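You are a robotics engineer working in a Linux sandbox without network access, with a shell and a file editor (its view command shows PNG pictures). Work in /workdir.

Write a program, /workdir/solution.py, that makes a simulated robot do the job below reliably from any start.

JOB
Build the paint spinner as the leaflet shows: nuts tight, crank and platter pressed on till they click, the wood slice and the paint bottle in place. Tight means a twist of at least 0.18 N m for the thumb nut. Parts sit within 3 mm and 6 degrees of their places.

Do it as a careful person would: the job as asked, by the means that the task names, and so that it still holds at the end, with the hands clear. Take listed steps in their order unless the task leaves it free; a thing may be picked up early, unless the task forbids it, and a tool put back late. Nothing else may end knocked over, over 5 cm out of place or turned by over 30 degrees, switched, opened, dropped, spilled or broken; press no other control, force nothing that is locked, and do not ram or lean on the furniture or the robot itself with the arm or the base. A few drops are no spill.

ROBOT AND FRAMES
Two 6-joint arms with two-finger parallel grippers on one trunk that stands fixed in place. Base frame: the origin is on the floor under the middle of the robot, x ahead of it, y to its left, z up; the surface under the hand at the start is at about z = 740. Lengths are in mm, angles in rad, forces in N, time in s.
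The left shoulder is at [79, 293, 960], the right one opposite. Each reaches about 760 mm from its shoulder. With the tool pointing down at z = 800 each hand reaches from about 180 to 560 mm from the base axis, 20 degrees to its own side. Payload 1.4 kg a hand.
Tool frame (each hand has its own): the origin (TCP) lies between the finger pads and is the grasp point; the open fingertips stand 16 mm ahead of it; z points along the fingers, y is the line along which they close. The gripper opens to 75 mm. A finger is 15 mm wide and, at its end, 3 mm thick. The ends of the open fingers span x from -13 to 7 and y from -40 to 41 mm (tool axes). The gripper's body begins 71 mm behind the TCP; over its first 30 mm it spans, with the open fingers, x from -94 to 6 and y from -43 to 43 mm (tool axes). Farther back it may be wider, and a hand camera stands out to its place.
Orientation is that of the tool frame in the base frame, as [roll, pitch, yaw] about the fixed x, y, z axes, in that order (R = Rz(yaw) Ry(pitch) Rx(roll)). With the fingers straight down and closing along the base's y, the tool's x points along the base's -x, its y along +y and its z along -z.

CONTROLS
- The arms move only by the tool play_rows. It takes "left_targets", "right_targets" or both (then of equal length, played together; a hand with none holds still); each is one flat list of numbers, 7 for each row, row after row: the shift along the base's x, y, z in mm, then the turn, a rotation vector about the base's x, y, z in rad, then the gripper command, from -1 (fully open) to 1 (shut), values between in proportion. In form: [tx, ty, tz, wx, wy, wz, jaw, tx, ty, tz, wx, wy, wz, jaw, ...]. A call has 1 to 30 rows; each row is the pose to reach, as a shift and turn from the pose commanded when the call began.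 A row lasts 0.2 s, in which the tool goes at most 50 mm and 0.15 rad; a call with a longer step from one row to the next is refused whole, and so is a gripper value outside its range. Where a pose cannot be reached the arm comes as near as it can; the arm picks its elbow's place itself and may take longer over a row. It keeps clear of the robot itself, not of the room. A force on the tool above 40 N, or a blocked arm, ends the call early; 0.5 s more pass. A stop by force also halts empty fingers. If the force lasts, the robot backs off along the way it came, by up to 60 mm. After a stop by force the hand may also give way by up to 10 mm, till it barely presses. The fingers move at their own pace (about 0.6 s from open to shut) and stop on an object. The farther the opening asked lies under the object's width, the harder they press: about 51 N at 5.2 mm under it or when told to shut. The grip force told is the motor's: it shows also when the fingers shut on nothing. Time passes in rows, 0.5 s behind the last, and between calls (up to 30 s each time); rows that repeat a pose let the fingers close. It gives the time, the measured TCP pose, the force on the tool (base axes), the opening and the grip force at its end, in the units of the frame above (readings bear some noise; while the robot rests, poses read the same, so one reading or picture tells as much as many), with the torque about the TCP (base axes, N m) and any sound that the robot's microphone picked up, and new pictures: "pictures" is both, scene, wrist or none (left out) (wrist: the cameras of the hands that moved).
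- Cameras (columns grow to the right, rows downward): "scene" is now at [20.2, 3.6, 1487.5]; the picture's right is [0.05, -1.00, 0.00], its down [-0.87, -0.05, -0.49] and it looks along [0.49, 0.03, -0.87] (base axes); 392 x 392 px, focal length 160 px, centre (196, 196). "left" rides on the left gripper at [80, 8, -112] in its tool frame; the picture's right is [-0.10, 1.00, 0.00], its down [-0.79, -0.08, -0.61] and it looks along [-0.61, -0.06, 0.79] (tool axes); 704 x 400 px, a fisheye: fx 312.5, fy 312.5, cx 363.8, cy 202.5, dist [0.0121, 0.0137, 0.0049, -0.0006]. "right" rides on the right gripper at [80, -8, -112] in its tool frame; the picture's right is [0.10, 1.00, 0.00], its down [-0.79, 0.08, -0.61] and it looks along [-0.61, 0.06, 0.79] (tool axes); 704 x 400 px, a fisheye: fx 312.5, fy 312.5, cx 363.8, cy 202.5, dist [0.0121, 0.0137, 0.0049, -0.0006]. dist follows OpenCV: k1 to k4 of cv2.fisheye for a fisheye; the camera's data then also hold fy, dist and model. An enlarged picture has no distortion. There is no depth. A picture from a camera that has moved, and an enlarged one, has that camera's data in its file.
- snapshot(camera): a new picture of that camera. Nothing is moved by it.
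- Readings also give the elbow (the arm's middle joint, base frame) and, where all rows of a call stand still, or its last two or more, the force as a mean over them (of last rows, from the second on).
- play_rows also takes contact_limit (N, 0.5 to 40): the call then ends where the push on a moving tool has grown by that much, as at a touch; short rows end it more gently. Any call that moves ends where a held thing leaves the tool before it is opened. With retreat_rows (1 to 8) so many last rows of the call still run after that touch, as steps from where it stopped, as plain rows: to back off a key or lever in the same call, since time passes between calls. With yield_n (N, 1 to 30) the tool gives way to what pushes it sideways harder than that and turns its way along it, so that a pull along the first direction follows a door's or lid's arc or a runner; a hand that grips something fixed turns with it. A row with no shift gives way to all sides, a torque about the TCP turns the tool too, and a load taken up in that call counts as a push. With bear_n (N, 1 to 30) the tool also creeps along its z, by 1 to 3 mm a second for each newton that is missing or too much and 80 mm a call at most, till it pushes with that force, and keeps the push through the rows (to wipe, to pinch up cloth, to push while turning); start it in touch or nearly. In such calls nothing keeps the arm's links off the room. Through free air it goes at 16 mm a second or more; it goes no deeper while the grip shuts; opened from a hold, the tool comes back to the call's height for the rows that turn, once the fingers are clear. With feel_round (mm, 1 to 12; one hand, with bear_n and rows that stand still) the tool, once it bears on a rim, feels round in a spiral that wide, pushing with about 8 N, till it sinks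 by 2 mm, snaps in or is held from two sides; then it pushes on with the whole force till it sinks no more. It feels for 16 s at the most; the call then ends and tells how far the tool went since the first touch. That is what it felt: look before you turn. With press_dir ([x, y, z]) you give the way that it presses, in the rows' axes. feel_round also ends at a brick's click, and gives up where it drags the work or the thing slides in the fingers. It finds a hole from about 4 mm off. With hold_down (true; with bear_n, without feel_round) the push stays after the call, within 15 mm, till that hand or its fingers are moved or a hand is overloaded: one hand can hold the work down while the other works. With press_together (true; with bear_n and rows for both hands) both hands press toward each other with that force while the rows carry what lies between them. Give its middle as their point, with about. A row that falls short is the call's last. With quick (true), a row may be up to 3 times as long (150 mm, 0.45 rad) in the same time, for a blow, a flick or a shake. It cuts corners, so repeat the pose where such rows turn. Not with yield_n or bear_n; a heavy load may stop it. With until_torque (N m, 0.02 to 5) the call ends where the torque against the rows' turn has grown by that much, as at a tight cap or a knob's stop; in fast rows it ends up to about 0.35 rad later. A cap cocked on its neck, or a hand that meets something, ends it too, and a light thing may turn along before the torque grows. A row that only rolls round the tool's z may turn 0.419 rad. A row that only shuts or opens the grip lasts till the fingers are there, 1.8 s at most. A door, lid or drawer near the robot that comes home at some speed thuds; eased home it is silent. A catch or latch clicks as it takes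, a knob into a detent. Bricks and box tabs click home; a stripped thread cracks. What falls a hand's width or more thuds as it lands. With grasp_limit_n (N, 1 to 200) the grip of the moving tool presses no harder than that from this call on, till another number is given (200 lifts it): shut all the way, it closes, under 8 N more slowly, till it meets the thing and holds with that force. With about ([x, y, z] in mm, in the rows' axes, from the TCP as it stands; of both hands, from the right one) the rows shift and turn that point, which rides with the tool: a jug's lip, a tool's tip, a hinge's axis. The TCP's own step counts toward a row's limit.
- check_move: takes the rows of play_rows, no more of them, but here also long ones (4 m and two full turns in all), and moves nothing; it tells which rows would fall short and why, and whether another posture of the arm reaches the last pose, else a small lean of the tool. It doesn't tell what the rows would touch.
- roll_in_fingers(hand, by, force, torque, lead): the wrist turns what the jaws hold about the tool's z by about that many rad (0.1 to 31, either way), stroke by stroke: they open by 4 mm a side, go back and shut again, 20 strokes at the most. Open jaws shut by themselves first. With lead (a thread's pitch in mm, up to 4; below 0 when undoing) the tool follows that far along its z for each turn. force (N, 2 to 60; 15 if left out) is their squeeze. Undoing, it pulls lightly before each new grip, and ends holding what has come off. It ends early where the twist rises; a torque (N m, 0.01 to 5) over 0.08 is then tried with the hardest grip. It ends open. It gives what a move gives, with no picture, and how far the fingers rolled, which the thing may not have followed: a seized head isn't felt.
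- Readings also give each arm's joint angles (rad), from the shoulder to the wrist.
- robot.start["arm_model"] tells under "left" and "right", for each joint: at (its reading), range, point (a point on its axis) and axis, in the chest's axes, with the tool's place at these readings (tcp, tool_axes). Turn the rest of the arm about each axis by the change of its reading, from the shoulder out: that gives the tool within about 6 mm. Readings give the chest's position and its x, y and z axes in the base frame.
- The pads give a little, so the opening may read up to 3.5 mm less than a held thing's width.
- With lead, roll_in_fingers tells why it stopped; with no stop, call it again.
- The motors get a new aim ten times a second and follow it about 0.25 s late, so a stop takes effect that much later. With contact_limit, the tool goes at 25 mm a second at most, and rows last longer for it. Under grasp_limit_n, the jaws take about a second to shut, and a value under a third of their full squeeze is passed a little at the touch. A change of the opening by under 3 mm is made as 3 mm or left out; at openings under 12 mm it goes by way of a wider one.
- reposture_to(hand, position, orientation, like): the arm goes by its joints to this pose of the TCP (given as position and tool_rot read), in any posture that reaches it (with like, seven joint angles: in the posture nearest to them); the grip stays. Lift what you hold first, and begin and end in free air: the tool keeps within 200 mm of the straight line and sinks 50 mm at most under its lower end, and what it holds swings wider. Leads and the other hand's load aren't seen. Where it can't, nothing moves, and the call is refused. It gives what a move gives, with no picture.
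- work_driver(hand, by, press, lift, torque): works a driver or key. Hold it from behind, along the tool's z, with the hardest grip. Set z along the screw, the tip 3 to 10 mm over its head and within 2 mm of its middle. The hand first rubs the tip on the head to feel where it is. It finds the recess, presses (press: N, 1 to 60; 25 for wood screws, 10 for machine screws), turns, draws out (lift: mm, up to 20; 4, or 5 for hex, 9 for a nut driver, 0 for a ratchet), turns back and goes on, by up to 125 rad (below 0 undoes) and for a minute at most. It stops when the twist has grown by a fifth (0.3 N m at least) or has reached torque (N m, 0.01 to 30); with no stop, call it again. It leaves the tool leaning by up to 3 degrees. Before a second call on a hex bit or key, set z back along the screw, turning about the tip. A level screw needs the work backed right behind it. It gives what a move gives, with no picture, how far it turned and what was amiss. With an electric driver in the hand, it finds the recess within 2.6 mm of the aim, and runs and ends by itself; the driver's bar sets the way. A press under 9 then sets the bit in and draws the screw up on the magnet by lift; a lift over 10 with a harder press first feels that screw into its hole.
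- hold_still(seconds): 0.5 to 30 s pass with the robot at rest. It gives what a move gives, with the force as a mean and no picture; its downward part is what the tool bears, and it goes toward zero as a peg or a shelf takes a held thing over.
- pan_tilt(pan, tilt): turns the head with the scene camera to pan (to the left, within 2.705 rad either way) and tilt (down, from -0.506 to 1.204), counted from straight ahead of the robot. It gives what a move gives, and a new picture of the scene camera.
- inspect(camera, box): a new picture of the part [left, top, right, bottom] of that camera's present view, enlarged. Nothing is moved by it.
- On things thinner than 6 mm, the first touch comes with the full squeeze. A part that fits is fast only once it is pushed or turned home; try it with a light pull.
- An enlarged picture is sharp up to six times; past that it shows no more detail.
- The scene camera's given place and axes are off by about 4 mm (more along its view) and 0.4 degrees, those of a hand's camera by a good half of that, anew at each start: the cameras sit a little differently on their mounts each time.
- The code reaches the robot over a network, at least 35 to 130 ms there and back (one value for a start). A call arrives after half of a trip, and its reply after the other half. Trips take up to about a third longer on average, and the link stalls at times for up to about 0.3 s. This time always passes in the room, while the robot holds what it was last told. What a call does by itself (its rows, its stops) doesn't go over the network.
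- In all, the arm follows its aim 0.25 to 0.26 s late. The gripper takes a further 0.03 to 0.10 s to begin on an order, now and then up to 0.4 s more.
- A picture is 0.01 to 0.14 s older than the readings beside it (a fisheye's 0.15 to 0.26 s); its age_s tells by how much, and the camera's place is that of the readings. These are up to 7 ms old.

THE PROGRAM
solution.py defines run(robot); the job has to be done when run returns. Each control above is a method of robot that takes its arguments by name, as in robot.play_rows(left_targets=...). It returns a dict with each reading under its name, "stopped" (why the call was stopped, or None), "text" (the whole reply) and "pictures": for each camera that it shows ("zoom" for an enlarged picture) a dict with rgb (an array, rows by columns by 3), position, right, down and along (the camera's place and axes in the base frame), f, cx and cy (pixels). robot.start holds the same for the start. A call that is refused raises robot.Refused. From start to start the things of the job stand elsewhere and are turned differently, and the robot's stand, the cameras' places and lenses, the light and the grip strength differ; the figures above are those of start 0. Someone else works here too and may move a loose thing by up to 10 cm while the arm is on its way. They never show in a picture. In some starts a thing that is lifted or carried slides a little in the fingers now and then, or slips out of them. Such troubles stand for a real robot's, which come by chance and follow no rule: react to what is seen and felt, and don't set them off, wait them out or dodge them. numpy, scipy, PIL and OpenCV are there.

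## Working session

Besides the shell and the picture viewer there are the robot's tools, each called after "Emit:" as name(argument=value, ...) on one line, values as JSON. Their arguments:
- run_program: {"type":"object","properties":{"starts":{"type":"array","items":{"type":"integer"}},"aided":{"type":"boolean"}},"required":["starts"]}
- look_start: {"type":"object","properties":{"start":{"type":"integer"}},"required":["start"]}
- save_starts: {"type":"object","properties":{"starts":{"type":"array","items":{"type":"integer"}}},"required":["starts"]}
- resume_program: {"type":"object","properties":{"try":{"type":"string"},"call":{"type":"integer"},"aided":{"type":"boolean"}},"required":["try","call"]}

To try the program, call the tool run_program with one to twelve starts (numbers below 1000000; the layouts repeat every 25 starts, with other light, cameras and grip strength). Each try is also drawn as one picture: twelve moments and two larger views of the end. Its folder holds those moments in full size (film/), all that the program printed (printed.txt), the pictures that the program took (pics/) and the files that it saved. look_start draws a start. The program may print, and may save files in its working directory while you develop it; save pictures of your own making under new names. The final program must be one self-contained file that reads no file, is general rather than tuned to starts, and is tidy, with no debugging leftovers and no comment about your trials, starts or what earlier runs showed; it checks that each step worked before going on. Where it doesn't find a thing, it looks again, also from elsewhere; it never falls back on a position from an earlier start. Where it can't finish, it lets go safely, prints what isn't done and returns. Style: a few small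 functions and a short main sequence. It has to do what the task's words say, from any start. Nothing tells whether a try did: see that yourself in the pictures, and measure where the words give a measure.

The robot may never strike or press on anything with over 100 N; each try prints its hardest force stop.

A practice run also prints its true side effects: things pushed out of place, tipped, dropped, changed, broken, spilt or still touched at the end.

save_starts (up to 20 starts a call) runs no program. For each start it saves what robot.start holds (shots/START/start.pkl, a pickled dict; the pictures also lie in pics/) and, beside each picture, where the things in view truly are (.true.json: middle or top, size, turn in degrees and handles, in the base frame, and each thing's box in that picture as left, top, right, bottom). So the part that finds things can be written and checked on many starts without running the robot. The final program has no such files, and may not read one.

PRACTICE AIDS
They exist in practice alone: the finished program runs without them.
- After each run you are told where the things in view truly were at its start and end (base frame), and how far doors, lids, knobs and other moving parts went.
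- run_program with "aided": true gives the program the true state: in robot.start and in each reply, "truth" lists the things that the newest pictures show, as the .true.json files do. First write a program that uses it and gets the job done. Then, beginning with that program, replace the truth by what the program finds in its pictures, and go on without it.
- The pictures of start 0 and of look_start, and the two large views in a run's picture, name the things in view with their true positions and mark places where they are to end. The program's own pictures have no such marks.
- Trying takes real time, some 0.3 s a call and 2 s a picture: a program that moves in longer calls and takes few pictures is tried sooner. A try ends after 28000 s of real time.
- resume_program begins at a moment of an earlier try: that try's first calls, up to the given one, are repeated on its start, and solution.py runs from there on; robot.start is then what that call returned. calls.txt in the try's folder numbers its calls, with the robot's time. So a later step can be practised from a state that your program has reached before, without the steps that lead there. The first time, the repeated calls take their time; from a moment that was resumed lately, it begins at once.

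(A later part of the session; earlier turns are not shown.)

```bash
cd /workdir; cat dev/src/h_bench.py dev/src/f_survey.py dev/src/a_geom.py
```

```text
# ---------------------------------------------------------------- the robot at its table

NEAR_TABLE = (2.0, 2.0, 0.1, 1e-3, 1e-3, 0.05)
PADS = pose((2, -10, 0), rot([-np.pi / 2, 0, 0]))    # the tool frame in one that has the pads' faces level
IN_HAND = (2.0, 2.0, 0.3, 0.02, 0.02, 0.1)


class Bench:
    """The robot, the table and where the things on it are believed to be."""

    def __init__(self, robot):
        self.robot, self.state = robot, robot.start
        self.arms = [Arm(self, side) for side in SHOULDER]
        self.base, self.steps = Thing(BASE, np.eye(4), BASE.shape), leaflet_steps()
        self.things, self.mounted, self.parked, self.scene_error = [], [], set(), np.zeros(6)
        self.clicked = False

    def call(self, control, **arguments):
        try:
            reply = getattr(self.robot, control)(**arguments)
        except self.robot.Refused as refusal:
            raise Failure(f"{control} was refused: {refusal}") from None
        if "left_position" in reply:
            self.state = reply
        self.clicked |= any(sound in str(reply.get("heard")) for sound in ("snap", "click"))
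        return reply

    def others(self, thing):
        return [other for other in self.things if other is not thing]

    def loose(self):
        return [thing for thing in self.others(self.base) if thing.kind]

    def unfitted(self, kind):
        return kind.count - sum(seat.kind is kind for seat in self.mounted)

    def count_in(self, thing, seat):
        """From now on the thing is a part of the base."""
        self.mounted.append(seat)
        self.things = self.others(thing)
        self.base.shape = assembly(self.mounted)

    def travel(self, arm, target):
        """Up, across and down, clear of all that stands near the way."""
        here, needed = arm.tool(), 0.0
        way = np.linspace(here[:2, 3], target[:2, 3], 12)
        for thing in self.others(arm.held):
            if thing.kind and np.linalg.norm(way - thing.frame[:2, 3], axis=1).min() < thing.shape.radius + 140:
                needed = max(needed, thing.shape.height)
        points = np.vstack([hand_points(75)] + ([apply(arm.grasp, arm.held.shape.hull)] if arm.held else []))
        ends = [shifted(end, UP * max(0, TABLE_Z + needed + 22 - apply(end, points)[:, 2].min())) for end in (here, target)]
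        arm.move(*ends, target)

    def park(self, arm):
        if arm not in self.parked:
            sign = np.sign(SHOULDER[arm.side][1])
            self.travel(arm, pose((200, 540 * sign, 960), tool_rotation(0.9 * sign, 0)))
            self.parked.add(arm)

    def make_way_for(self, arm):
        self.park(self.arms[arm is self.arms[0]])
        self.parked.discard(arm)

    def scene_pictures(self):
        """Enlarged pictures that cover the table."""
        for arm in self.arms:
            self.park(arm)
        whole = View(self.call("pan_tilt", pan=0.0, tilt=1.0)["pictures"]["scene"])
        (_, far), (_, near), (left, _), (right, _) = whole.project(
            [(870, 0, TABLE_Z), (190, 0, TABLE_Z), (400, 660, TABLE_Z), (400, -660, TABLE_Z)])
        return [View(self.call("inspect", camera="scene", box=[u, v, u + 76, v + 76])["pictures"]["zoom"])
                for v in np.arange(far, near - 10, 68) for u in np.linspace(max(0, left), min(392, right) - 76, 5)]

    def map_table(self, views, kinds):
        self.table = TableMap([view.nudged(self.scene_error) for view in views])
        survey = Survey(self.table)
        carried = [seat.kind for seat in self.steps if seat.tried]
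        last = [upright(*self.base.frame[:2, 3], TABLE_Z, yaw_of(self.base.frame))] if carried else []
        bases = survey.find(BASE, 1, self.base.shape, carried, last)
        if not bases:
            raise Failure("the base is not to be seen")
        self.base, self.top = bases[0], survey.top
        self.things = bases + [thing for kind in kinds for thing in survey.find(kind, self.unfitted(kind), kind.shape)]
        self.things += survey.leaflet()
        self.table.learn_grain(cv2.erode(np.uint8(survey.unclaimed & survey.wooden()), disc(3)) > 0)

    def calibrate(self):
        """Measure the scene camera's tilt and height, and then each arm's error, by the hands' first pictures."""
        def located():
            starts = [(arm, arm.first_view.without(self.things, 4)) for arm in self.arms]
            return {arm: view for arm, view in starts if self.table.locate(view, 30) is not None}

        views, self.scene_error = self.scene_pictures(), np.zeros(6)
        self.map_table(views, ())
        starts = list(located().values())
        self.scene_error = np.r_[0, 0, 0, self.table.tilt_error(starts) if starts else (0, 0), 0]
        self.map_table(views, ())
        frame, _ = refine([self.table.view], BASE.shape, self.base.frame, (4, 4, 6, 1e-6, 1e-6, 0.02), windows=(1.5, 1, 1, 1))
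        self.scene_error[2] = TABLE_Z - frame[2, 3]
        self.map_table(views, KINDS[1:])
        for arm, view in located().items():
            arm.learn(view.frame, arm.first_reading)
            note("start error", arm.side, arm.slip, arm.twist[3:] / DEG)  # dbg
        note("scene error", len(starts), self.scene_error[2], self.scene_error[3:5] / DEG)  # dbg

    def survey(self):
        """Find all things anew."""
        self.map_table(self.scene_pictures(), KINDS[1:])
        note("survey", len(self.things), self.base.frame[:2, 3], yaw_of(self.base.frame) / DEG)  # dbg

    def look(self, arm, *subjects):
        """The hand camera's picture, placed by the table's grain, and an enlarged one round these points."""
        self.call("hold_still", seconds=0.5)
        wide = arm.picture()
        if arm.held:
            arm.held.frame = arm.tool() @ arm.grasp
        bare = wide.without(self.things, 4)
        if any(self.table.locate(bare, reach) is not None for reach in (12, 30)):
            arm.learn(bare.frame, arm.reading())
            wide.frame = bare.frame
            note("  fix", wide.call, self.table.quality, arm.slip, arm.twist[3:] / DEG)  # dbg
        else: note("  NO FIX", wide.call)  # dbg
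        if arm.held:
            arm.held.frame = arm.tool() @ arm.grasp
            subjects += (apply(arm.held.frame, arm.held.shape.hull),)
        limit = np.array(wide.rgb.shape[1::-1]) - 1
        pixels = np.clip(wide.project(np.vstack(subjects)), 0, limit)
        low, high = pixels.min(axis=0), pixels.max(axis=0)
        size = np.clip((high - low).max() + 36, 120, limit[1])
        corner = np.clip((low + high - size) / 2, 0, limit - size)
        return wide, arm.picture([*corner, *(corner + size)])

    def find_again(self, arm, thing, views, reach, screens=()):
        """Bring the pose of a thing on the table up to date."""
        others = [other for other in self.others(thing) if apart(other.frame, thing.frame) < 180] + list(screens)
        turns = np.arange(-2, 3) * 2.0 / thing.shape.radius if thing.kind.symmetry == 1 else turns_of(thing.kind)
        _, frame = search(views[0], thing.shape, thing.frame, reach, turns, others)
        frame, share = refine(views, thing.shape, frame, NEAR_TABLE, others)
        if thing.kind is not BASE:
            frame, share = refine(views[1:], thing.shape, frame, NEAR_TABLE, others, (0.8, 0.6))
        note("  see", thing.kind.name, frame[:3, 3] - thing.frame[:3, 3], wrap(yaw_of(frame) - yaw_of(thing.frame)) / DEG, "ev%.2f" % evidence(views, thing.shape, frame, others), share)  # dbg
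        shot(views, thing.shape, frame, others, share)  # dbg
        if evidence(views, thing.shape, frame, others) < thing.kind.least:
            raise Failure(f"the {thing.kind.name} is not where it was")
        thing.frame = frame

    def check_grasp(self, arm, views):
        """Bring the pose of the held thing in the hand up to date: it may have slid or swung between the pads."""
        view, shape, grasp = copy.copy(views[1]), arm.held.shape, PADS @ arm.grasp
        view.frame, others = PADS @ arm.mount, [Thing(None, PADS @ inv(arm.tool()) @ self.base.frame, self.base.shape)]
        directions = edge_directions(view, scale_at(view, grasp)) * (view.free > 0)[..., None]
        swings = np.arange(-3, 4) * min(4 * DEG, 2.5 / shape.radius)
        slides = [search(view, shape, upright(0, 0, 0, swing) @ grasp, 14, directions=directions) for swing in swings]
        fits = [refine([view], shape, frame, IN_HAND, others, (1.5, 0.8, 0.6, 0.6))
                for frame in [grasp] + [frame for _, frame in sorted(slides, key=lambda slide: -slide[0])[:3]]]
        scores = [share + 0.5 * evidence([view], shape, frame, others) - 0.01 * apart(frame, grasp) for frame, share in fits]
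        grasp, share = fits[np.argmax(scores - 0.03 * (np.arange(len(fits)) > 0))]
        grasp = inv(PADS) @ grasp
        note("  grasp", grasp[:3, 3] - arm.grasp[:3, 3], rotvec(grasp[:3, :3] @ arm.grasp[:3, :3].T) / DEG, share, arm.told("width"))  # dbg
        shot(views, arm.held.shape, arm.tool() @ grasp, (), share)  # dbg
        if share < 0.4:
            raise Failure(f"the {arm.held.kind.name} is not in the hand as it was")
        arm.grasp, arm.held.frame = grasp, arm.tool() @ grasp


# ---------------------------------------------------------------- finding the parts on the table

def colour_gap(logs):
    """Brightness and two colour differences, weighted by how steady each is."""
    return np.stack([logs[..., 1] / 1.5, logs[..., 0] - logs[..., 1], logs[..., 1] - logs[..., 2]], axis=-1)


def disc(radius):
    return cv2.getStructuringElement(cv2.MORPH_ELLIPSE, (2 * radius + 1,) * 2)


class Survey:
    """What one map of the table shows."""

    COARSE = 3

    def __init__(self, table):
        self.table, self.directions = table, edge_directions(table.view, 1.0)
        self.logs = np.log(blur(table.rgb, 0.8) + 10)
        self.wood = np.median(self.logs[300:600, 400:1100], axis=(0, 1)) + 0 * self.logs
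        for _ in range(2):
            small = blur(self.logs[::8, ::8].copy(), 10, self.wooden()[::8, ::8])
            self.wood = cv2.resize(small, self.logs.shape[1::-1])
        self.top = self.table_top()
        self.unclaimed = self.top.copy()

    def wooden(self):
        light, red, yellow = np.moveaxis(colour_gap(self.logs - self.wood), -1, 0)
        return (light > -0.27) & (light < 0.2) & (np.abs(red) < 0.15) & (yellow > -0.1) & (yellow < 0.6) & self.table.seen

    def table_top(self):
        wood = cv2.morphologyEx(self.wooden().astype(np.uint8), cv2.MORPH_CLOSE, disc(4))
        _, labels, stats, _ = cv2.connectedComponentsWithStats(cv2.morphologyEx(wood, cv2.MORPH_OPEN, disc(12)))
        wood = labels == 1 + stats[1:, cv2.CC_STAT_AREA].argmax()
        rows, columns = (np.flatnonzero(count > 0.4 * count.max()) for count in (wood.sum(axis=1), wood.sum(axis=0)))
        top = np.zeros_like(wood)
        top[rows[0]:, columns[0]:columns[-1]] = True
        return top & self.table.seen

    def likeness(self, tint):
        expected = np.minimum(self.wood + tint, np.log(255))
        gap = (colour_gap(self.logs - expected) ** 2).sum(axis=2)
        return np.exp(-gap / (0.05 ** 2 + 0.2 * (colour_gap(np.array(tint)) ** 2).sum())).astype(np.float32)

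    def candidates(self, kind, count, carried):
        """Poses at which the map has a patch of the kind's size, in its colour or those of the kinds that it carries."""
        layer, step = kind.shape.layers[0], self.COARSE
        like = np.max([self.likeness(shown.tint) for shown in {kind, *carried}], axis=0)
        like = cv2.blur(like * self.unclaimed, (step, step))[::step, ::step]
        half = int(kind.shape.radius / step) + 4
        turns = np.arange(0, 2 * np.pi, 5 * DEG) if kind.symmetry == 1 else [0.0]
        scores = []
        for turn in turns:
            inside = np.zeros((2 * half + 1,) * 2, np.float32)
            outline = (layer.loops[0] @ rot(-UP * turn)[:2, :2])[:, ::-1] / step + half
            cv2.fillPoly(inside, [np.int32(outline * 8)], 1, shift=3)
            around = cv2.dilate(inside, disc(3)) - inside
            scores.append(cv2.filter2D(like, -1, inside / inside.sum() - 0.7 * around / around.sum()))
        best, which = np.max(scores, axis=0), np.argmax(scores, axis=0)
        for _ in range(count):
            row, column = np.unravel_index(best.argmax(), best.shape)
            if best[row, column] > 0.08:
                ray = self.table.grid[row * step, column * step] - self.table.eye
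                x, y, _ = self.table.eye + ray * (1 + 0.7 * layer.high / ray[2])
                yield upright(x, y, TABLE_Z, turns[which[row, column]]), best[row, column]
            cv2.circle(best, (int(column), int(row)), half - 2, 0, -1)

    def find(self, kind, count, shape, carried=(), last=()):
        """Up to count things of a kind, the clearest first. Their last poses, where given, are tried first."""
        step, turns = 2.5 / shape.radius, turns_of(kind)
        if kind.symmetry == 1:
            span = 22 if carried else 13 if kind is CRANK else 6
            turns = [flip + turn * step for flip in (0, np.pi) for turn in range(-span, span + 1)]
        found = []
        patches = self.candidates(kind, count and count + (3 if 20 < shape.radius < 150 else 12), carried)
        for frame, colour in itertools.chain([(frame, None) for frame in last], patches):
            scope = (8, np.arange(-2, 3) * step) if colour is None else (32 if carried else 9, turns)
            score, frame = search(self.table.view, shape, frame, *scope, directions=self.directions)
            frame, share = refine([self.table.view], shape, frame, ON_TABLE)
            if min(score, share) > 0.35:
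                found.append((score + share + 0.5 * (colour or 0), frame))
            if kind is BASE and score > 0.45:
                break
        things = []
        for _, frame in sorted(found, key=lambda entry: -entry[0]):
            if len(things) < count and all(apart(frame, thing.frame) > shape.radius for thing in things):
                things.append(Thing(kind, frame, shape))
                self.unclaimed &= self.table.view.without(things, 2).free > 0
        return things

    def leaflet(self):
        """The leaflet at the back of the table as a wall, unless it stands beyond the map."""
        light, _, yellow = np.moveaxis(colour_gap(self.logs - self.wood), -1, 0)
        paper = (light > 0.05) & (yellow < -0.17) & self.unclaimed & (cv2.erode(np.uint8(self.top), disc(15)) > 0)
        paper = cv2.morphologyEx(np.uint8(paper), cv2.MORPH_CLOSE, disc(5))
        count, labels, stats, _ = cv2.connectedComponentsWithStats(cv2.morphologyEx(paper, cv2.MORPH_OPEN, disc(2)))
        wide = [k for k in range(1, count) if stats[k, cv2.CC_STAT_WIDTH] > 140]
        if not wide:
            return []
        points = np.argwhere(np.isin(labels, wide)) + self.table.ORIGIN
        outline = cv2.convexHull(np.int32(np.vstack([points, points + (60, 0)])))[:, 0].astype(float)
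        middle = outline.mean(axis=0)
        return [Thing(None, upright(*middle, TABLE_Z), Shape(Layer(0, 300, outline - middle)))]


def turns_of(kind):
    """Turns to try for a thing whose yaw matters only through its teeth."""
    return np.arange(-3, 3) / 6 * 2 * np.pi / kind.symmetry if kind.symmetry > 1 else [0.0]
import copy
import itertools
from collections import Counter
from contextlib import suppress
from dataclasses import dataclass

import cv2
import numpy as np
from scipy.spatial.transform import Rotation

TABLE_Z = 740.0
DEG = np.pi / 180
UP = np.array([0.0, 0.0, 1.0])


# ---------------------------------------------------------------- poses (4 x 4 matrices, mm)

def rot(vector):
    return Rotation.from_rotvec(vector).as_matrix()


def rotvec(matrix):
    return Rotation.from_matrix(matrix).as_rotvec()


def pose(position=(0, 0, 0), rotation=np.eye(3)):
    out = np.eye(4)
    out[:3, :3], out[:3, 3] = rotation, position
    return out


def upright(x, y, z, yaw=0.0):
    return pose((x, y, z), rot(UP * yaw))


def yaw_of(frame):
    return np.arctan2(frame[1, 0], frame[0, 0])


def inv(frame):
    return pose(-frame[:3, :3].T @ frame[:3, 3], frame[:3, :3].T)


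def apply(frame, points):
    return np.asarray(points) @ frame[:3, :3].T + frame[:3, 3]


def apart(a, b):
    """Level distance between two poses."""
    return np.linalg.norm(a[:2, 3] - b[:2, 3])


def lean_of(frame):
    return np.arccos(np.clip(frame[2, 2], -1, 1))


def shifted(frame, shift):
    return pose(frame[:3, 3] + shift, frame[:3, :3])


def wrap(angle, period=2 * np.pi):
    return (angle + period / 2) % period - period / 2


def unit(vectors):
    return vectors / (np.linalg.norm(vectors, axis=-1, keepdims=True) + 1e-9)


# ---------------------------------------------------------------- kinematics

SHOULDER = {"left": np.array([60.0, 300.0, 960.0]), "right": np.array([60.0, -300.0, 960.0])}
SHOULDER_OFFSET, UPPER_ARM, FOREARM, WRIST_LINK = 20.0, 264.0, 252.2, 74.0
WRIST_IN_TOOL = np.array([-44.0, 0.0, -166.3])
TOOL_DOWN = np.diag([-1.0, 1.0, -1.0])
PLATE_CORNER = np.array([160.0, 440.0, 880.0])


def tool_rotation(heading, tilt):
    """Fingers down, closing level and across the heading, tips leaning ahead by tilt."""
    return rot(UP * heading) @ rot([0, -tilt, 0]) @ TOOL_DOWN


def inverse_kinematics(side, tool):
    """Swing, shoulder, elbow bend, wrist pitch, wrist side and roll for tool poses, and the arm's stretch."""
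    x, y, z = (tool[..., :3, :3] @ WRIST_IN_TOOL + tool[..., :3, 3] - SHOULDER[side]).T
    swing = np.arctan2(y, x)
    hand = rot(-np.multiply.outer(swing, UP)) @ tool[..., :3, :3] @ TOOL_DOWN
    lean, aside = np.arctan2(-hand[..., 0, 2], hand[..., 2, 2]), np.arcsin(np.clip(-hand[..., 1, 2], -1, 1))
    roll = np.arctan2(hand[..., 1, 0], hand[..., 1, 1])
    out = np.hypot(x, y) - SHOULDER_OFFSET - WRIST_LINK * np.sin(lean)
    up = z + WRIST_LINK * np.cos(lean)
    stretch = np.hypot(out, up)
    bend = np.arccos(np.clip((stretch ** 2 - UPPER_ARM ** 2 - FOREARM ** 2) / (2 * UPPER_ARM * FOREARM), -1, 1))
    shoulder = np.arctan2(out, up) - np.arctan2(FOREARM * np.sin(bend), UPPER_ARM + FOREARM * np.cos(bend))
    return np.array([swing, shoulder, bend, np.pi - 0.240 - shoulder - bend - lean, aside, roll]), stretch


def forward_kinematics(side, joints):
    swing, shoulder, bend, pitch, aside, roll = joints
    lean = np.pi - 0.240 - shoulder - bend - pitch
    out = SHOULDER_OFFSET + UPPER_ARM * np.sin(shoulder) + FOREARM * np.sin(shoulder + bend) + WRIST_LINK * np.sin(lean)
    up = UPPER_ARM * np.cos(shoulder) + FOREARM * np.cos(shoulder + bend) - WRIST_LINK * np.cos(lean)
    wrist = SHOULDER[side] + np.transpose([out * np.cos(swing), out * np.sin(swing), up])
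    turn = Rotation.from_euler("ZYX", np.transpose([swing, -lean, aside])).as_matrix() @ rot(np.multiply.outer(roll, UP))
    tool = np.eye(4) + np.zeros((*np.shape(swing), 4, 4))
    tool[..., :3, :3], tool[..., :3, 3] = turn @ TOOL_DOWN, wrist - turn @ TOOL_DOWN @ WRIST_IN_TOOL
    return tool


def trunk_gap(side, tool):
    """How far the gripper's body and its camera stay from the plate that carries the arms, and from the shoulder."""
    body, camera = (tool[..., :3, :] @ [*point, 1] for point in ((-44, 0, -60), (80, 0, -112)))
    gaps = [np.linalg.norm(np.maximum(np.abs(point) - PLATE_CORNER, 0), axis=-1) for point in (body, camera)]
    return np.min([gaps[0] - 88, gaps[1] - 33, np.linalg.norm((camera - SHOULDER[side])[..., :2], axis=-1) - 105], axis=0)
```

```bash
cd /workdir; cat dev/src/d_parts.py dev/src/c_shape.py
```

```text
# ---------------------------------------------------------------- the kit (outlines stop short of the bevels)

BOARD_TOP, ROW_Y, WELL = 18.0, 5.0, (112.0, -43.0)
STUDS, AXLES = (-122.0, 122.0), (-60.2, 6.4, 48.5)
ROUND = 0


@dataclass(eq=False)
class Pinch:
    """A way to take hold of a thing."""
    width: float             # between the fingers
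    height: float            # of the fingertips over the thing's underside
    at: tuple = (0.0, 0.0)
    turns: tuple = (0.0,)

    @property
    def opening(self):
        return min(75.0, self.width + 14)


@dataclass(eq=False)
class Kind:
    name: str
    count: int
    tint: tuple              # logarithm of its colour over that of the table's wood
    symmetry: int            # how often it looks the same in a full turn
    shape: Shape
    pinches: list
    least: float = 0.18      # evidence that a picture has to give of it

    def alike(self, frame):
        """The poses that put such a thing in the same place."""
        count = self.symmetry or 24
        return frame[..., None, :, :] @ [upright(0, 0, 0, 2 * np.pi * k / count) for k in range(count)]


@dataclass(eq=False)
class Thing:
    kind: Kind
    frame: np.ndarray
    shape: Shape


def gear(teeth, height):
    pitch = 1.75 * teeth
    flank = (pitch - 4.5, 2.3), (pitch - 0.4, 2.4), (pitch + 2.85, 0.7)
    return Shape(Layer(0.4, 9.6, cog(teeth, *flank)), Layer(9.6, height - 0.8, circle(8.9), circle(4.25)))


def base_shape():
    layers = [Layer(0.5, 17.5, rectangle(280, 134), circle(14.9, *WELL))]
    for places, radius, tip, height in (STUDS, 2.9, 2.0, 61.0), (AXLES, 3.95, 2.5, 45.6):
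        for x in places:
            layers += [Layer(BOARD_TOP, height - 2.7, circle(radius, x, ROW_Y)),
                       Layer(height - 0.2, height, circle(tip, x, ROW_Y))]
    return Shape(*layers)


def cover_shape():
    holes = [circle(3.75, x) for x in STUDS] + [circle(9.8, x) for x in AXLES]
    return Shape(Layer(0.5, 7.5, rectangle(272, 42), *holes), Layer(7.5, 11.1, circle(14.9, AXLES[2]), holes[-1]))


def ring(low, high, *radii):
    return Layer(low, high, *map(circle, radii))


def tube(height, outer, inner):
    return Shape(ring(0.65, height - 0.75, outer, inner), ring(height - 0.7, height, outer - 0.6, inner + 0.65))


def nut_shape():
    def dodecagons(*radii):
        return [circle(radius, corners=12, first=15 * DEG) for radius in radii]

    return Shape(Layer(4.5, 12.3, *dodecagons(13, 3.3)), Layer(12.3, 13, *dodecagons(12.4, 3.9)))


def crank_shape():
    arm = np.vstack([circle(18, corners=12)[3:10], circle(8.5, 31.5, corners=12)[[10, 11, 0, 1, 2]]])
    handle = [Layer(z - 1, z, circle(radius, 31.5)) for z, radius in ((18.7, 6.4), (35.1, 7.4), (39.1, 4.95))]
    return Shape(Layer(12.5, 18.4, arm), ring(1.5, 8.7, 17.9), *handle)


BASE = Kind("base", 1, (0.27, 0.27, 0.3), 1, base_shape(), [Pinch(8, 22, (AXLES[1], ROW_Y), np.arange(24) * 15 * DEG)])
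COVER = Kind("cover", 1, (-0.56, -0.07, 0.72), 1, cover_shape(), [Pinch(42, 1.5, (0, 0), (0, np.pi))], 0.36)
GUARD = Kind("splash guard", 1, (0.11, 0.29, 0.58), ROUND,
             Shape(ring(1, 34.6, 54, 50.8), ring(0.8, 2.6, 50.8, 15.6)), [Pinch(3, 22, (0, 52.4), (0, np.pi))])
LARGE_GEAR = Kind("large gear", 1, (0.31, 0.29, -0.7), 24, gear(24, 38), [Pinch(18, 15)])
PLATTER = Kind("platter", 1, (-0.86, 0.13, 0.5), ROUND,
               Shape(ring(16.5, 20.5, 28.9, 24.8), ring(13.5, 16.5, 28.9), ring(0.8, 13.5, 13)), [Pinch(58, 10)])
MEDIUM_GEAR = Kind("medium gear", 1, (-0.72, 0, -0.18), 14, gear(14, 21), [Pinch(18, 11.5)])
SLICE = Kind("wood slice", 1, (0.41, 0.44, 0.48), ROUND, Shape(ring(15.6, 16.1, 21.9), ring(0.8, 14.9, 24)), [Pinch(48, 7)])
SMALL_GEAR = Kind("small gear", 1, (-0.17, -1.0, -0.88), 10, gear(10, 38), [Pinch(18, 15)])
CRANK = Kind("crank", 1, (0.44, 0.11, -0.18), 1, crank_shape(),
             [Pinch(36, 4, (0, 0), (0, np.pi)), Pinch(58, 8, (11, 0), (-np.pi / 2, np.pi / 2))])
BOTTLE = Kind("paint bottle", 1, (0.19, 0.07, -1.35), ROUND,
              Shape(ring(1.1, 43.7, 14.1), ring(51.6, 61.8, 8.1), ring(61.8, 77.5, 1.6)), [Pinch(28, 30)])
NUT = Kind("thumb nut", 2, (0.1, 0.05, -0.55), 12, nut_shape(), [Pinch(25.5, 5.5)])
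WASHER = Kind("washer", 3, (0.32, 0.5, 0.8), ROUND, tube(8, 11, 4.35), [Pinch(22, 1.5)])
SLEEVE = Kind("sleeve", 2, (-1.2, -1.05, -0.73), ROUND, tube(22, 9, 3.35), [Pinch(18, 4)])
PUSH_POINT = Kind("point to push on", 0, (), ROUND, Shape(ring(0, 0, 1)), [Pinch(0, 0, (3, 0))])
GEARS = LARGE_GEAR, MEDIUM_GEAR, SMALL_GEAR
KINDS = BASE, COVER, GUARD, LARGE_GEAR, PLATTER, MEDIUM_GEAR, SLICE, SMALL_GEAR, CRANK, BOTTLE, NUT, WASHER, SLEEVE


@dataclass(eq=False)
class Seat:
    """A part's place on the base. Entry is the height over it at which the part first meets its pin or rim,
    rise the height at which it rests until it is screwed or pressed home."""
    kind: Kind
    x: float
    y: float
    z: float
    entry: float
    rise: float = 0.0
    yaw: float = 0.0
    tried: bool = False

    def frame(self):
        return upright(self.x, self.y, self.z + self.rise, self.yaw)


def assembly(seats):
    return Shape(*BASE.shape.layers, *(layer.moved(seat.frame()) for seat in seats for layer in seat.kind.shape.layers))


def leaflet_steps():
    large, medium, small = AXLES
    return [*(Seat(WASHER, x, ROW_Y, 18, 27.6) for x in AXLES),
            *(Seat(kind, x, ROW_Y, 26, 19.6) for kind, x in zip(GEARS, AXLES)),
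            *(Seat(SLEEVE, x, ROW_Y, 18, 43) for x in STUDS),
            Seat(COVER, 0, ROW_Y, 40, 24),
            *(Seat(NUT, x, ROW_Y, 48, 7.5, rise=5.5) for x in STUDS),
            Seat(CRANK, large, ROW_Y, 55, 7, rise=2),
            Seat(GUARD, small, ROW_Y, 48, 4),
            Seat(PLATTER, small, ROW_Y, 55, 7, rise=2),
            Seat(SLICE, small, ROW_Y, 70.5, 5),
            Seat(BOTTLE, *WELL, 6, 12)]


# ---------------------------------------------------------------- the hand (tool frame)

# Cross-sections of a finger: z, x on the camera's side, x on the far side, thickness.
FINGER = np.array([[16, 5.6, -1.9, 2.9], [10, 6, -8.9, 3.7], [0, 7, -17.2, 4.7], [-10, 8, -23.9, 5.4],
                   [-28, 9, -34.8, 10.8], [-45, 10, -75.8, 17.1], [-60, 12, -94, 23]])
BODY = box_points((-94, 10), (-48, 48), (-68, -100), step=15)


def finger_sections(width, sign):
    return np.array([box_points((near, far), (sign * width / 2, sign * (width / 2 + thick)), (z, z))[::2]
                     for z, near, far, thick in FINGER])


def hand_points(width):
    """Points all over the fingers, the gripper's body, its camera and the camera's line of sight."""
    points = [BODY, box_points((68, 94), (-22, 22), (-98, -126), step=11), np.linspace((28, 0, -35), (80, 0, -112), 10)]
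    for z in np.r_[16:-12:-3, -15:-60:-6]:
        near, far, thick = (np.interp(-z, -FINGER[:, 0], column) for column in FINGER.T[1:])
        side = box_points((near, far - 3), (width / 2, width / 2 + thick), (z, z), step=7)[::2]
        points += [side, side * [1, -1, 1]]
    return np.vstack(points)


class FingerOutline:
    """The edges of the fingers that stand out in the hand's own picture."""

    def __init__(self, width):
        corners = [finger_sections(width, sign)[:-1] for sign in (1, -1)]
        lines = [np.vstack([c[::-1, 2], c[:1, 0], c[:, 1]]) for c in corners]
        ends = np.vstack([np.stack([line[:-1], line[1:]], axis=1) for line in lines])
        self.points = np.linspace(ends[:, 0], ends[:, 1], 17)[1::2].reshape(-1, 3)
        self.tangents = np.tile(unit(ends[:, 1] - ends[:, 0]), (8, 1))

    def edges(self, *_):
        return self.points, self.tangents


# ---------------------------------------------------------------- shapes, and fitting them to pictures

def circle(radius, x=0.0, y=0.0, corners=48, first=0.0):
    turns = first + np.arange(corners) * 2 * np.pi / corners
    return np.c_[x + radius * np.cos(turns), y + radius * np.sin(turns)]


def rectangle(length, width):
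    corners = np.array([[1, -1], [1, 1], [-1, 1], [-1, -1]]) * [length / 2, width / 2]
    return np.linspace(corners, np.roll(corners, -1, axis=0), 6, endpoint=False, axis=1).reshape(-1, 2)


def box_points(*spans, step=np.inf):
    return np.array(list(itertools.product(*(np.linspace(a, b, 2 + int(abs(b - a) // step)) for a, b in spans))))


def cog(teeth, *flank):
    """A gear's outline from one tooth flank, given as (radius, half thickness) from root to tip."""
    tooth = [(r, -w) for r, w in flank] + list(flank[::-1])
    return np.vstack([tooth @ rot(-UP * 2 * np.pi * k / teeth)[:2, :2] for k in range(teeth)])


class Layer:
    """An anticlockwise outline, less its holes, that stands between two heights. A thin one shows its top rim only."""

    CELL, BORDER = 0.25, 20

    def __init__(self, low, high, outline, *holes):
        self.low, self.high, self.loops = low, high, [outline] + [hole[::-1] for hole in holes]
        self.hull = np.vstack([np.c_[outline, 0 * outline[:, 0] + z] for z in (low, high)])
        self.corner = outline.min(axis=0) - self.BORDER
        inside = np.zeros(np.int32((outline.max(axis=0) + self.BORDER - self.corner) / self.CELL) + 1, np.uint8)
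        cv2.fillPoly(inside, [np.int32((loop - self.corner)[:, ::-1] / self.CELL * 8) for loop in self.loops], 1, shift=3)
        self.flat = self.CELL * (cv2.distanceTransform(1 - inside, cv2.DIST_L2, 5) - cv2.distanceTransform(inside, cv2.DIST_L2, 5))

    def moved(self, frame):
        loops = [loop @ frame[:2, :2].T + frame[:2, 3] for loop in self.loops]
        return Layer(self.low + frame[2, 3], self.high + frame[2, 3], loops[0], *(hole[::-1] for hole in loops[1:]))

    def level_gap(self, points):
        cell = np.clip(np.int32((points[..., :2] - self.corner) / self.CELL + 0.5), 0, np.array(self.flat.shape) - 1)
        return self.flat[cell[..., 0], cell[..., 1]]

    def gap(self, points):
        """Distance from the layer or what lies under it."""
        return np.maximum(self.level_gap(points), points[..., 2] - self.high)

    def hides(self, points, eye, margin):
        heights = np.linspace(self.low, self.high, int((self.high - self.low) / 1.2) + 2)
        part = (heights - points[:, 2:]) / (eye[2] - points[:, 2:])
        crossings = points[:, None, :2] + part[..., None] * (eye - points)[:, None, :2]
        return ((self.level_gap(crossings) < margin) & (part > 0) & (part < 1)).any(axis=1)

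    def edges(self, eye, spacing):
        """Rows of point, tangent and outward direction along the rims and down the outline as seen from eye."""
        rows = []
        for loop in self.loops:
            sides = np.roll(loop, -1, axis=0) - loop
            ends = np.r_[0, np.cumsum(np.linalg.norm(sides, axis=1))]
            along = np.arange(spacing / 2, ends[-1], spacing)
            k = np.searchsorted(ends, along) - 1
            out = np.c_[unit(sides)[:, ::-1] * [1, -1], 0 * ends[1:]]
            points = loop[k] + unit(sides[k]) * (along - ends[k])[:, None]
            for z in (self.high, self.low)[:1 + (self.high - self.low > 1.1)]:
                rows.append(np.c_[points, 0 * k + z, unit(sides[k]), 0 * k, out[k] + UP])
            facing = ((eye[:2] - loop) * out[:, :2]).sum(axis=1) > 0
            if loop is self.loops[0] and self.high - self.low > 1.1:
                for k in np.flatnonzero(facing != np.roll(facing, 1)):
                    rows += [[[*loop[k], z, *UP, *unit(out[k] + out[k - 1])]]
                             for z in np.arange(self.low + spacing / 2, self.high, spacing)]
        return np.vstack(rows)


class Shape:
    def __init__(self, *layers):
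        self.layers = layers
        self.height = max(layer.high for layer in layers)
        self.hull = np.vstack([layer.hull for layer in layers])
        self.radius = np.linalg.norm(self.hull[:, :2], axis=1).max()

    def hides(self, frame, points, eye, margin):
        """Which of these points the shape, at this pose, hides from the eye."""
        points, eye = apply(inv(frame), points), apply(inv(frame), eye)
        return np.any([layer.hides(points, eye, margin) for layer in self.layers], axis=0)

    def footprint(self):
        """Level points that fill the shape's outline."""
        points = box_points(*zip(self.hull.min(axis=0)[:2], self.hull.max(axis=0)[:2]), (0, 0), step=12)[::2]
        inside = np.min([layer.gap(points) for layer in self.layers], axis=0) < 0.5
        return np.vstack([points[inside], max(self.layers, key=lambda layer: layer.flat.size).hull[::6] * [1, 1, 0]])

    def edges(self, frame, view, others=(), spacing=1.5):
        """Points and tangents, in the shape's frame, of the edges that the view shows."""
        eye = view.frame[:3, 3]
        rows = np.vstack([layer.edges(apply(inv(frame), eye), spacing) for layer in self.layers])
        rows = rows[view.sees(view.project(apply(frame, rows[:, :3])))]
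        rows = rows[~self.hides(frame, apply(frame, rows[:, :3] + 0.4 * rows[:, 6:]), eye, 0)]
        for other in others:
            rows = rows[~other.shape.hides(other.frame, apply(frame, rows[:, :3] + 1.2 * rows[:, 6:]), eye, 0.8)]
        return rows[:, :3], rows[:, 3:6]


def edge_normals(view, points, tangents):
    pixels = view.project(points)
    return pixels, unit(view.project(points + 0.1 * tangents) - pixels)[:, ::-1] * [1, -1]


def scale_at(view, frame):
    return view.focal / np.linalg.norm(frame[:3, 3] - view.frame[:3, 3])


def doubled(normals):
    x, y = normals.T
    return np.c_[x * x - y * y, 2 * x * y]


def edge_directions(view, scale):
    """For each pixel the doubled angle of the edge there, as a vector as long as the edge is clear (0 to 1)."""
    gx, gy = (cv2.Scharr(view.tones(scale), cv2.CV_32F, *axis) / 32 * max(1, 0.3 * scale) for axis in ((1, 0), (0, 1)))
    xx, yy, xy = (gx * gx).sum(axis=2), (gy * gy).sum(axis=2), (gx * gy).sum(axis=2)
    return blur(np.dstack([xx - yy, 2 * xy]) / (xx + yy + 0.05 ** 2)[..., None], max(0.5, 0.3 * scale))


def search(view, shape, frame, reach, turns=(0.0,), others=(), directions=None):
    """The best of the shape's level shifts and turns, and how well its edges match there."""
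    if directions is None:
        directions = edge_directions(view, scale_at(view, frame))
    steps = np.arange(-reach, reach + 0.1, 1.0)
    shifts = np.array([(x, y, 0) for x in steps for y in steps])
    best = (-1.0, frame)
    for turn in turns:
        turned = frame @ upright(0, 0, 0, turn)
        points, tangents = shape.edges(turned, view, others, max(1.5, shape.radius / 25))
        if len(points) < 10:
            continue
        points = apply(turned, points)
        _, normals = edge_normals(view, points, tangents @ turned[:3, :3].T)
        scores = (view.sample(directions, view.project(points + shifts[:, None])) * doubled(normals)).sum(axis=2).mean(axis=1)
        if scores.max() > best[0]:
            best = scores.max(), shifted(turned, shifts[scores.argmax()])
    return best


def evidence(views, shape, frame, others=()):
    """How well a picture's edges run like the shape's (up to 1), taken over those of the direction that fits worst."""
    best = 0.0
    for view in views:
        points, tangents = shape.edges(frame, view, others)
        if len(points) >= 12:
            pixels, normals = edge_normals(view, apply(frame, points), tangents @ frame[:3, :3].T)
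            scores = (view.sample(edge_directions(view, scale_at(view, frame)), pixels[None])[0] * doubled(normals)).sum(axis=1)
            by_direction = np.linalg.solve(normals.T @ normals + np.eye(2), normals.T * scores @ normals)
            best = max(best, np.linalg.eigvals(by_direction).real.min())
    return best


def edge_misses(view, image, points, tangents, window):
    """How far, in mm across each edge, the picture shows it from where it is expected; how the miss changes as
    the point moves; and how clear the edge is."""
    pixels, normals = edge_normals(view, points, tangents)
    change = np.stack([((view.project(points + 0.1 * axis) - pixels) * normals).sum(axis=1) * 10 for axis in np.eye(3)], 1)
    scale = np.linalg.norm(change, axis=1) + 1e-6
    across = np.arange(-16, 17) / 12 * window
    lines = pixels[:, None] + normals[:, None] * (scale[:, None] * across)[..., None]
    beside = (normals[:, ::-1] * [1, -1] * scale[:, None] * 0.4)[:, None]
    profile = sum(view.sample(image, lines + k * beside) for k in (-1, 0, 1)) / 3
    slope = np.linalg.norm(profile[:, 2:] - profile[:, :-2], axis=2) / (window / 6 * np.minimum(scale, 3.3))[:, None]
    peaks = (slope[:, 1:-1] >= slope[:, 2:]) & (slope[:, 1:-1] > slope[:, :-2])
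    k = (peaks * np.sqrt(slope[:, 1:-1]) * np.exp(-(across[2:-2] / window) ** 2)).argmax(axis=1)
    left, middle, right = (slope[np.arange(len(k)), k + n] for n in range(3))
    miss = across[k + 2] + window / 24 * np.clip((right - left) / (2 * middle - left - right + 1e-9), -1, 1)
    clear = middle ** 2 / (middle ** 2 + 0.03 ** 2) * peaks.any(axis=1) * view.sees(lines[np.arange(len(k)), k + 2])
    return miss, change / scale[:, None], clear


def refine(views, shape, frame, prior, others=(), windows=(2.0, 1.2, 0.8)):
    """Fit the shape's edges; prior gives the freedom of shift and turn. Returns the pose and the share matched."""
    pivot, offset, share = frame[:3, 3], np.zeros(6), 0.0
    images = [view.tones(scale_at(view, frame)) for view in views]
    for window in windows:
        rows, misses, clears = [], [], []
        for view, image in zip(views, images):
            points, tangents = shape.edges(frame, view, others, 1.0)
            if len(points):
                points = apply(frame, points)
                miss, change, clear = edge_misses(view, image, points, tangents @ frame[:3, :3].T, window)
                rows.append((change[:, None] @ motion_jacobian(points, pivot))[:, 0] * np.sqrt(clear)[:, None])
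                misses.append(miss * np.sqrt(clear))
                clears.append(clear)
        if not rows:
            return frame, 0.0
        step, weight, _ = robust_step(np.vstack(rows), np.concatenate(misses), 0.1 + 0.15 * window, np.array(prior), offset)
        frame, offset, share = nudged(frame, step, pivot), offset + step, np.mean(weight * np.concatenate(clears))
    return frame, share


ON_TABLE = (1.0, 1.0, 1e-4, 1e-6, 1e-6, 0.05)
```

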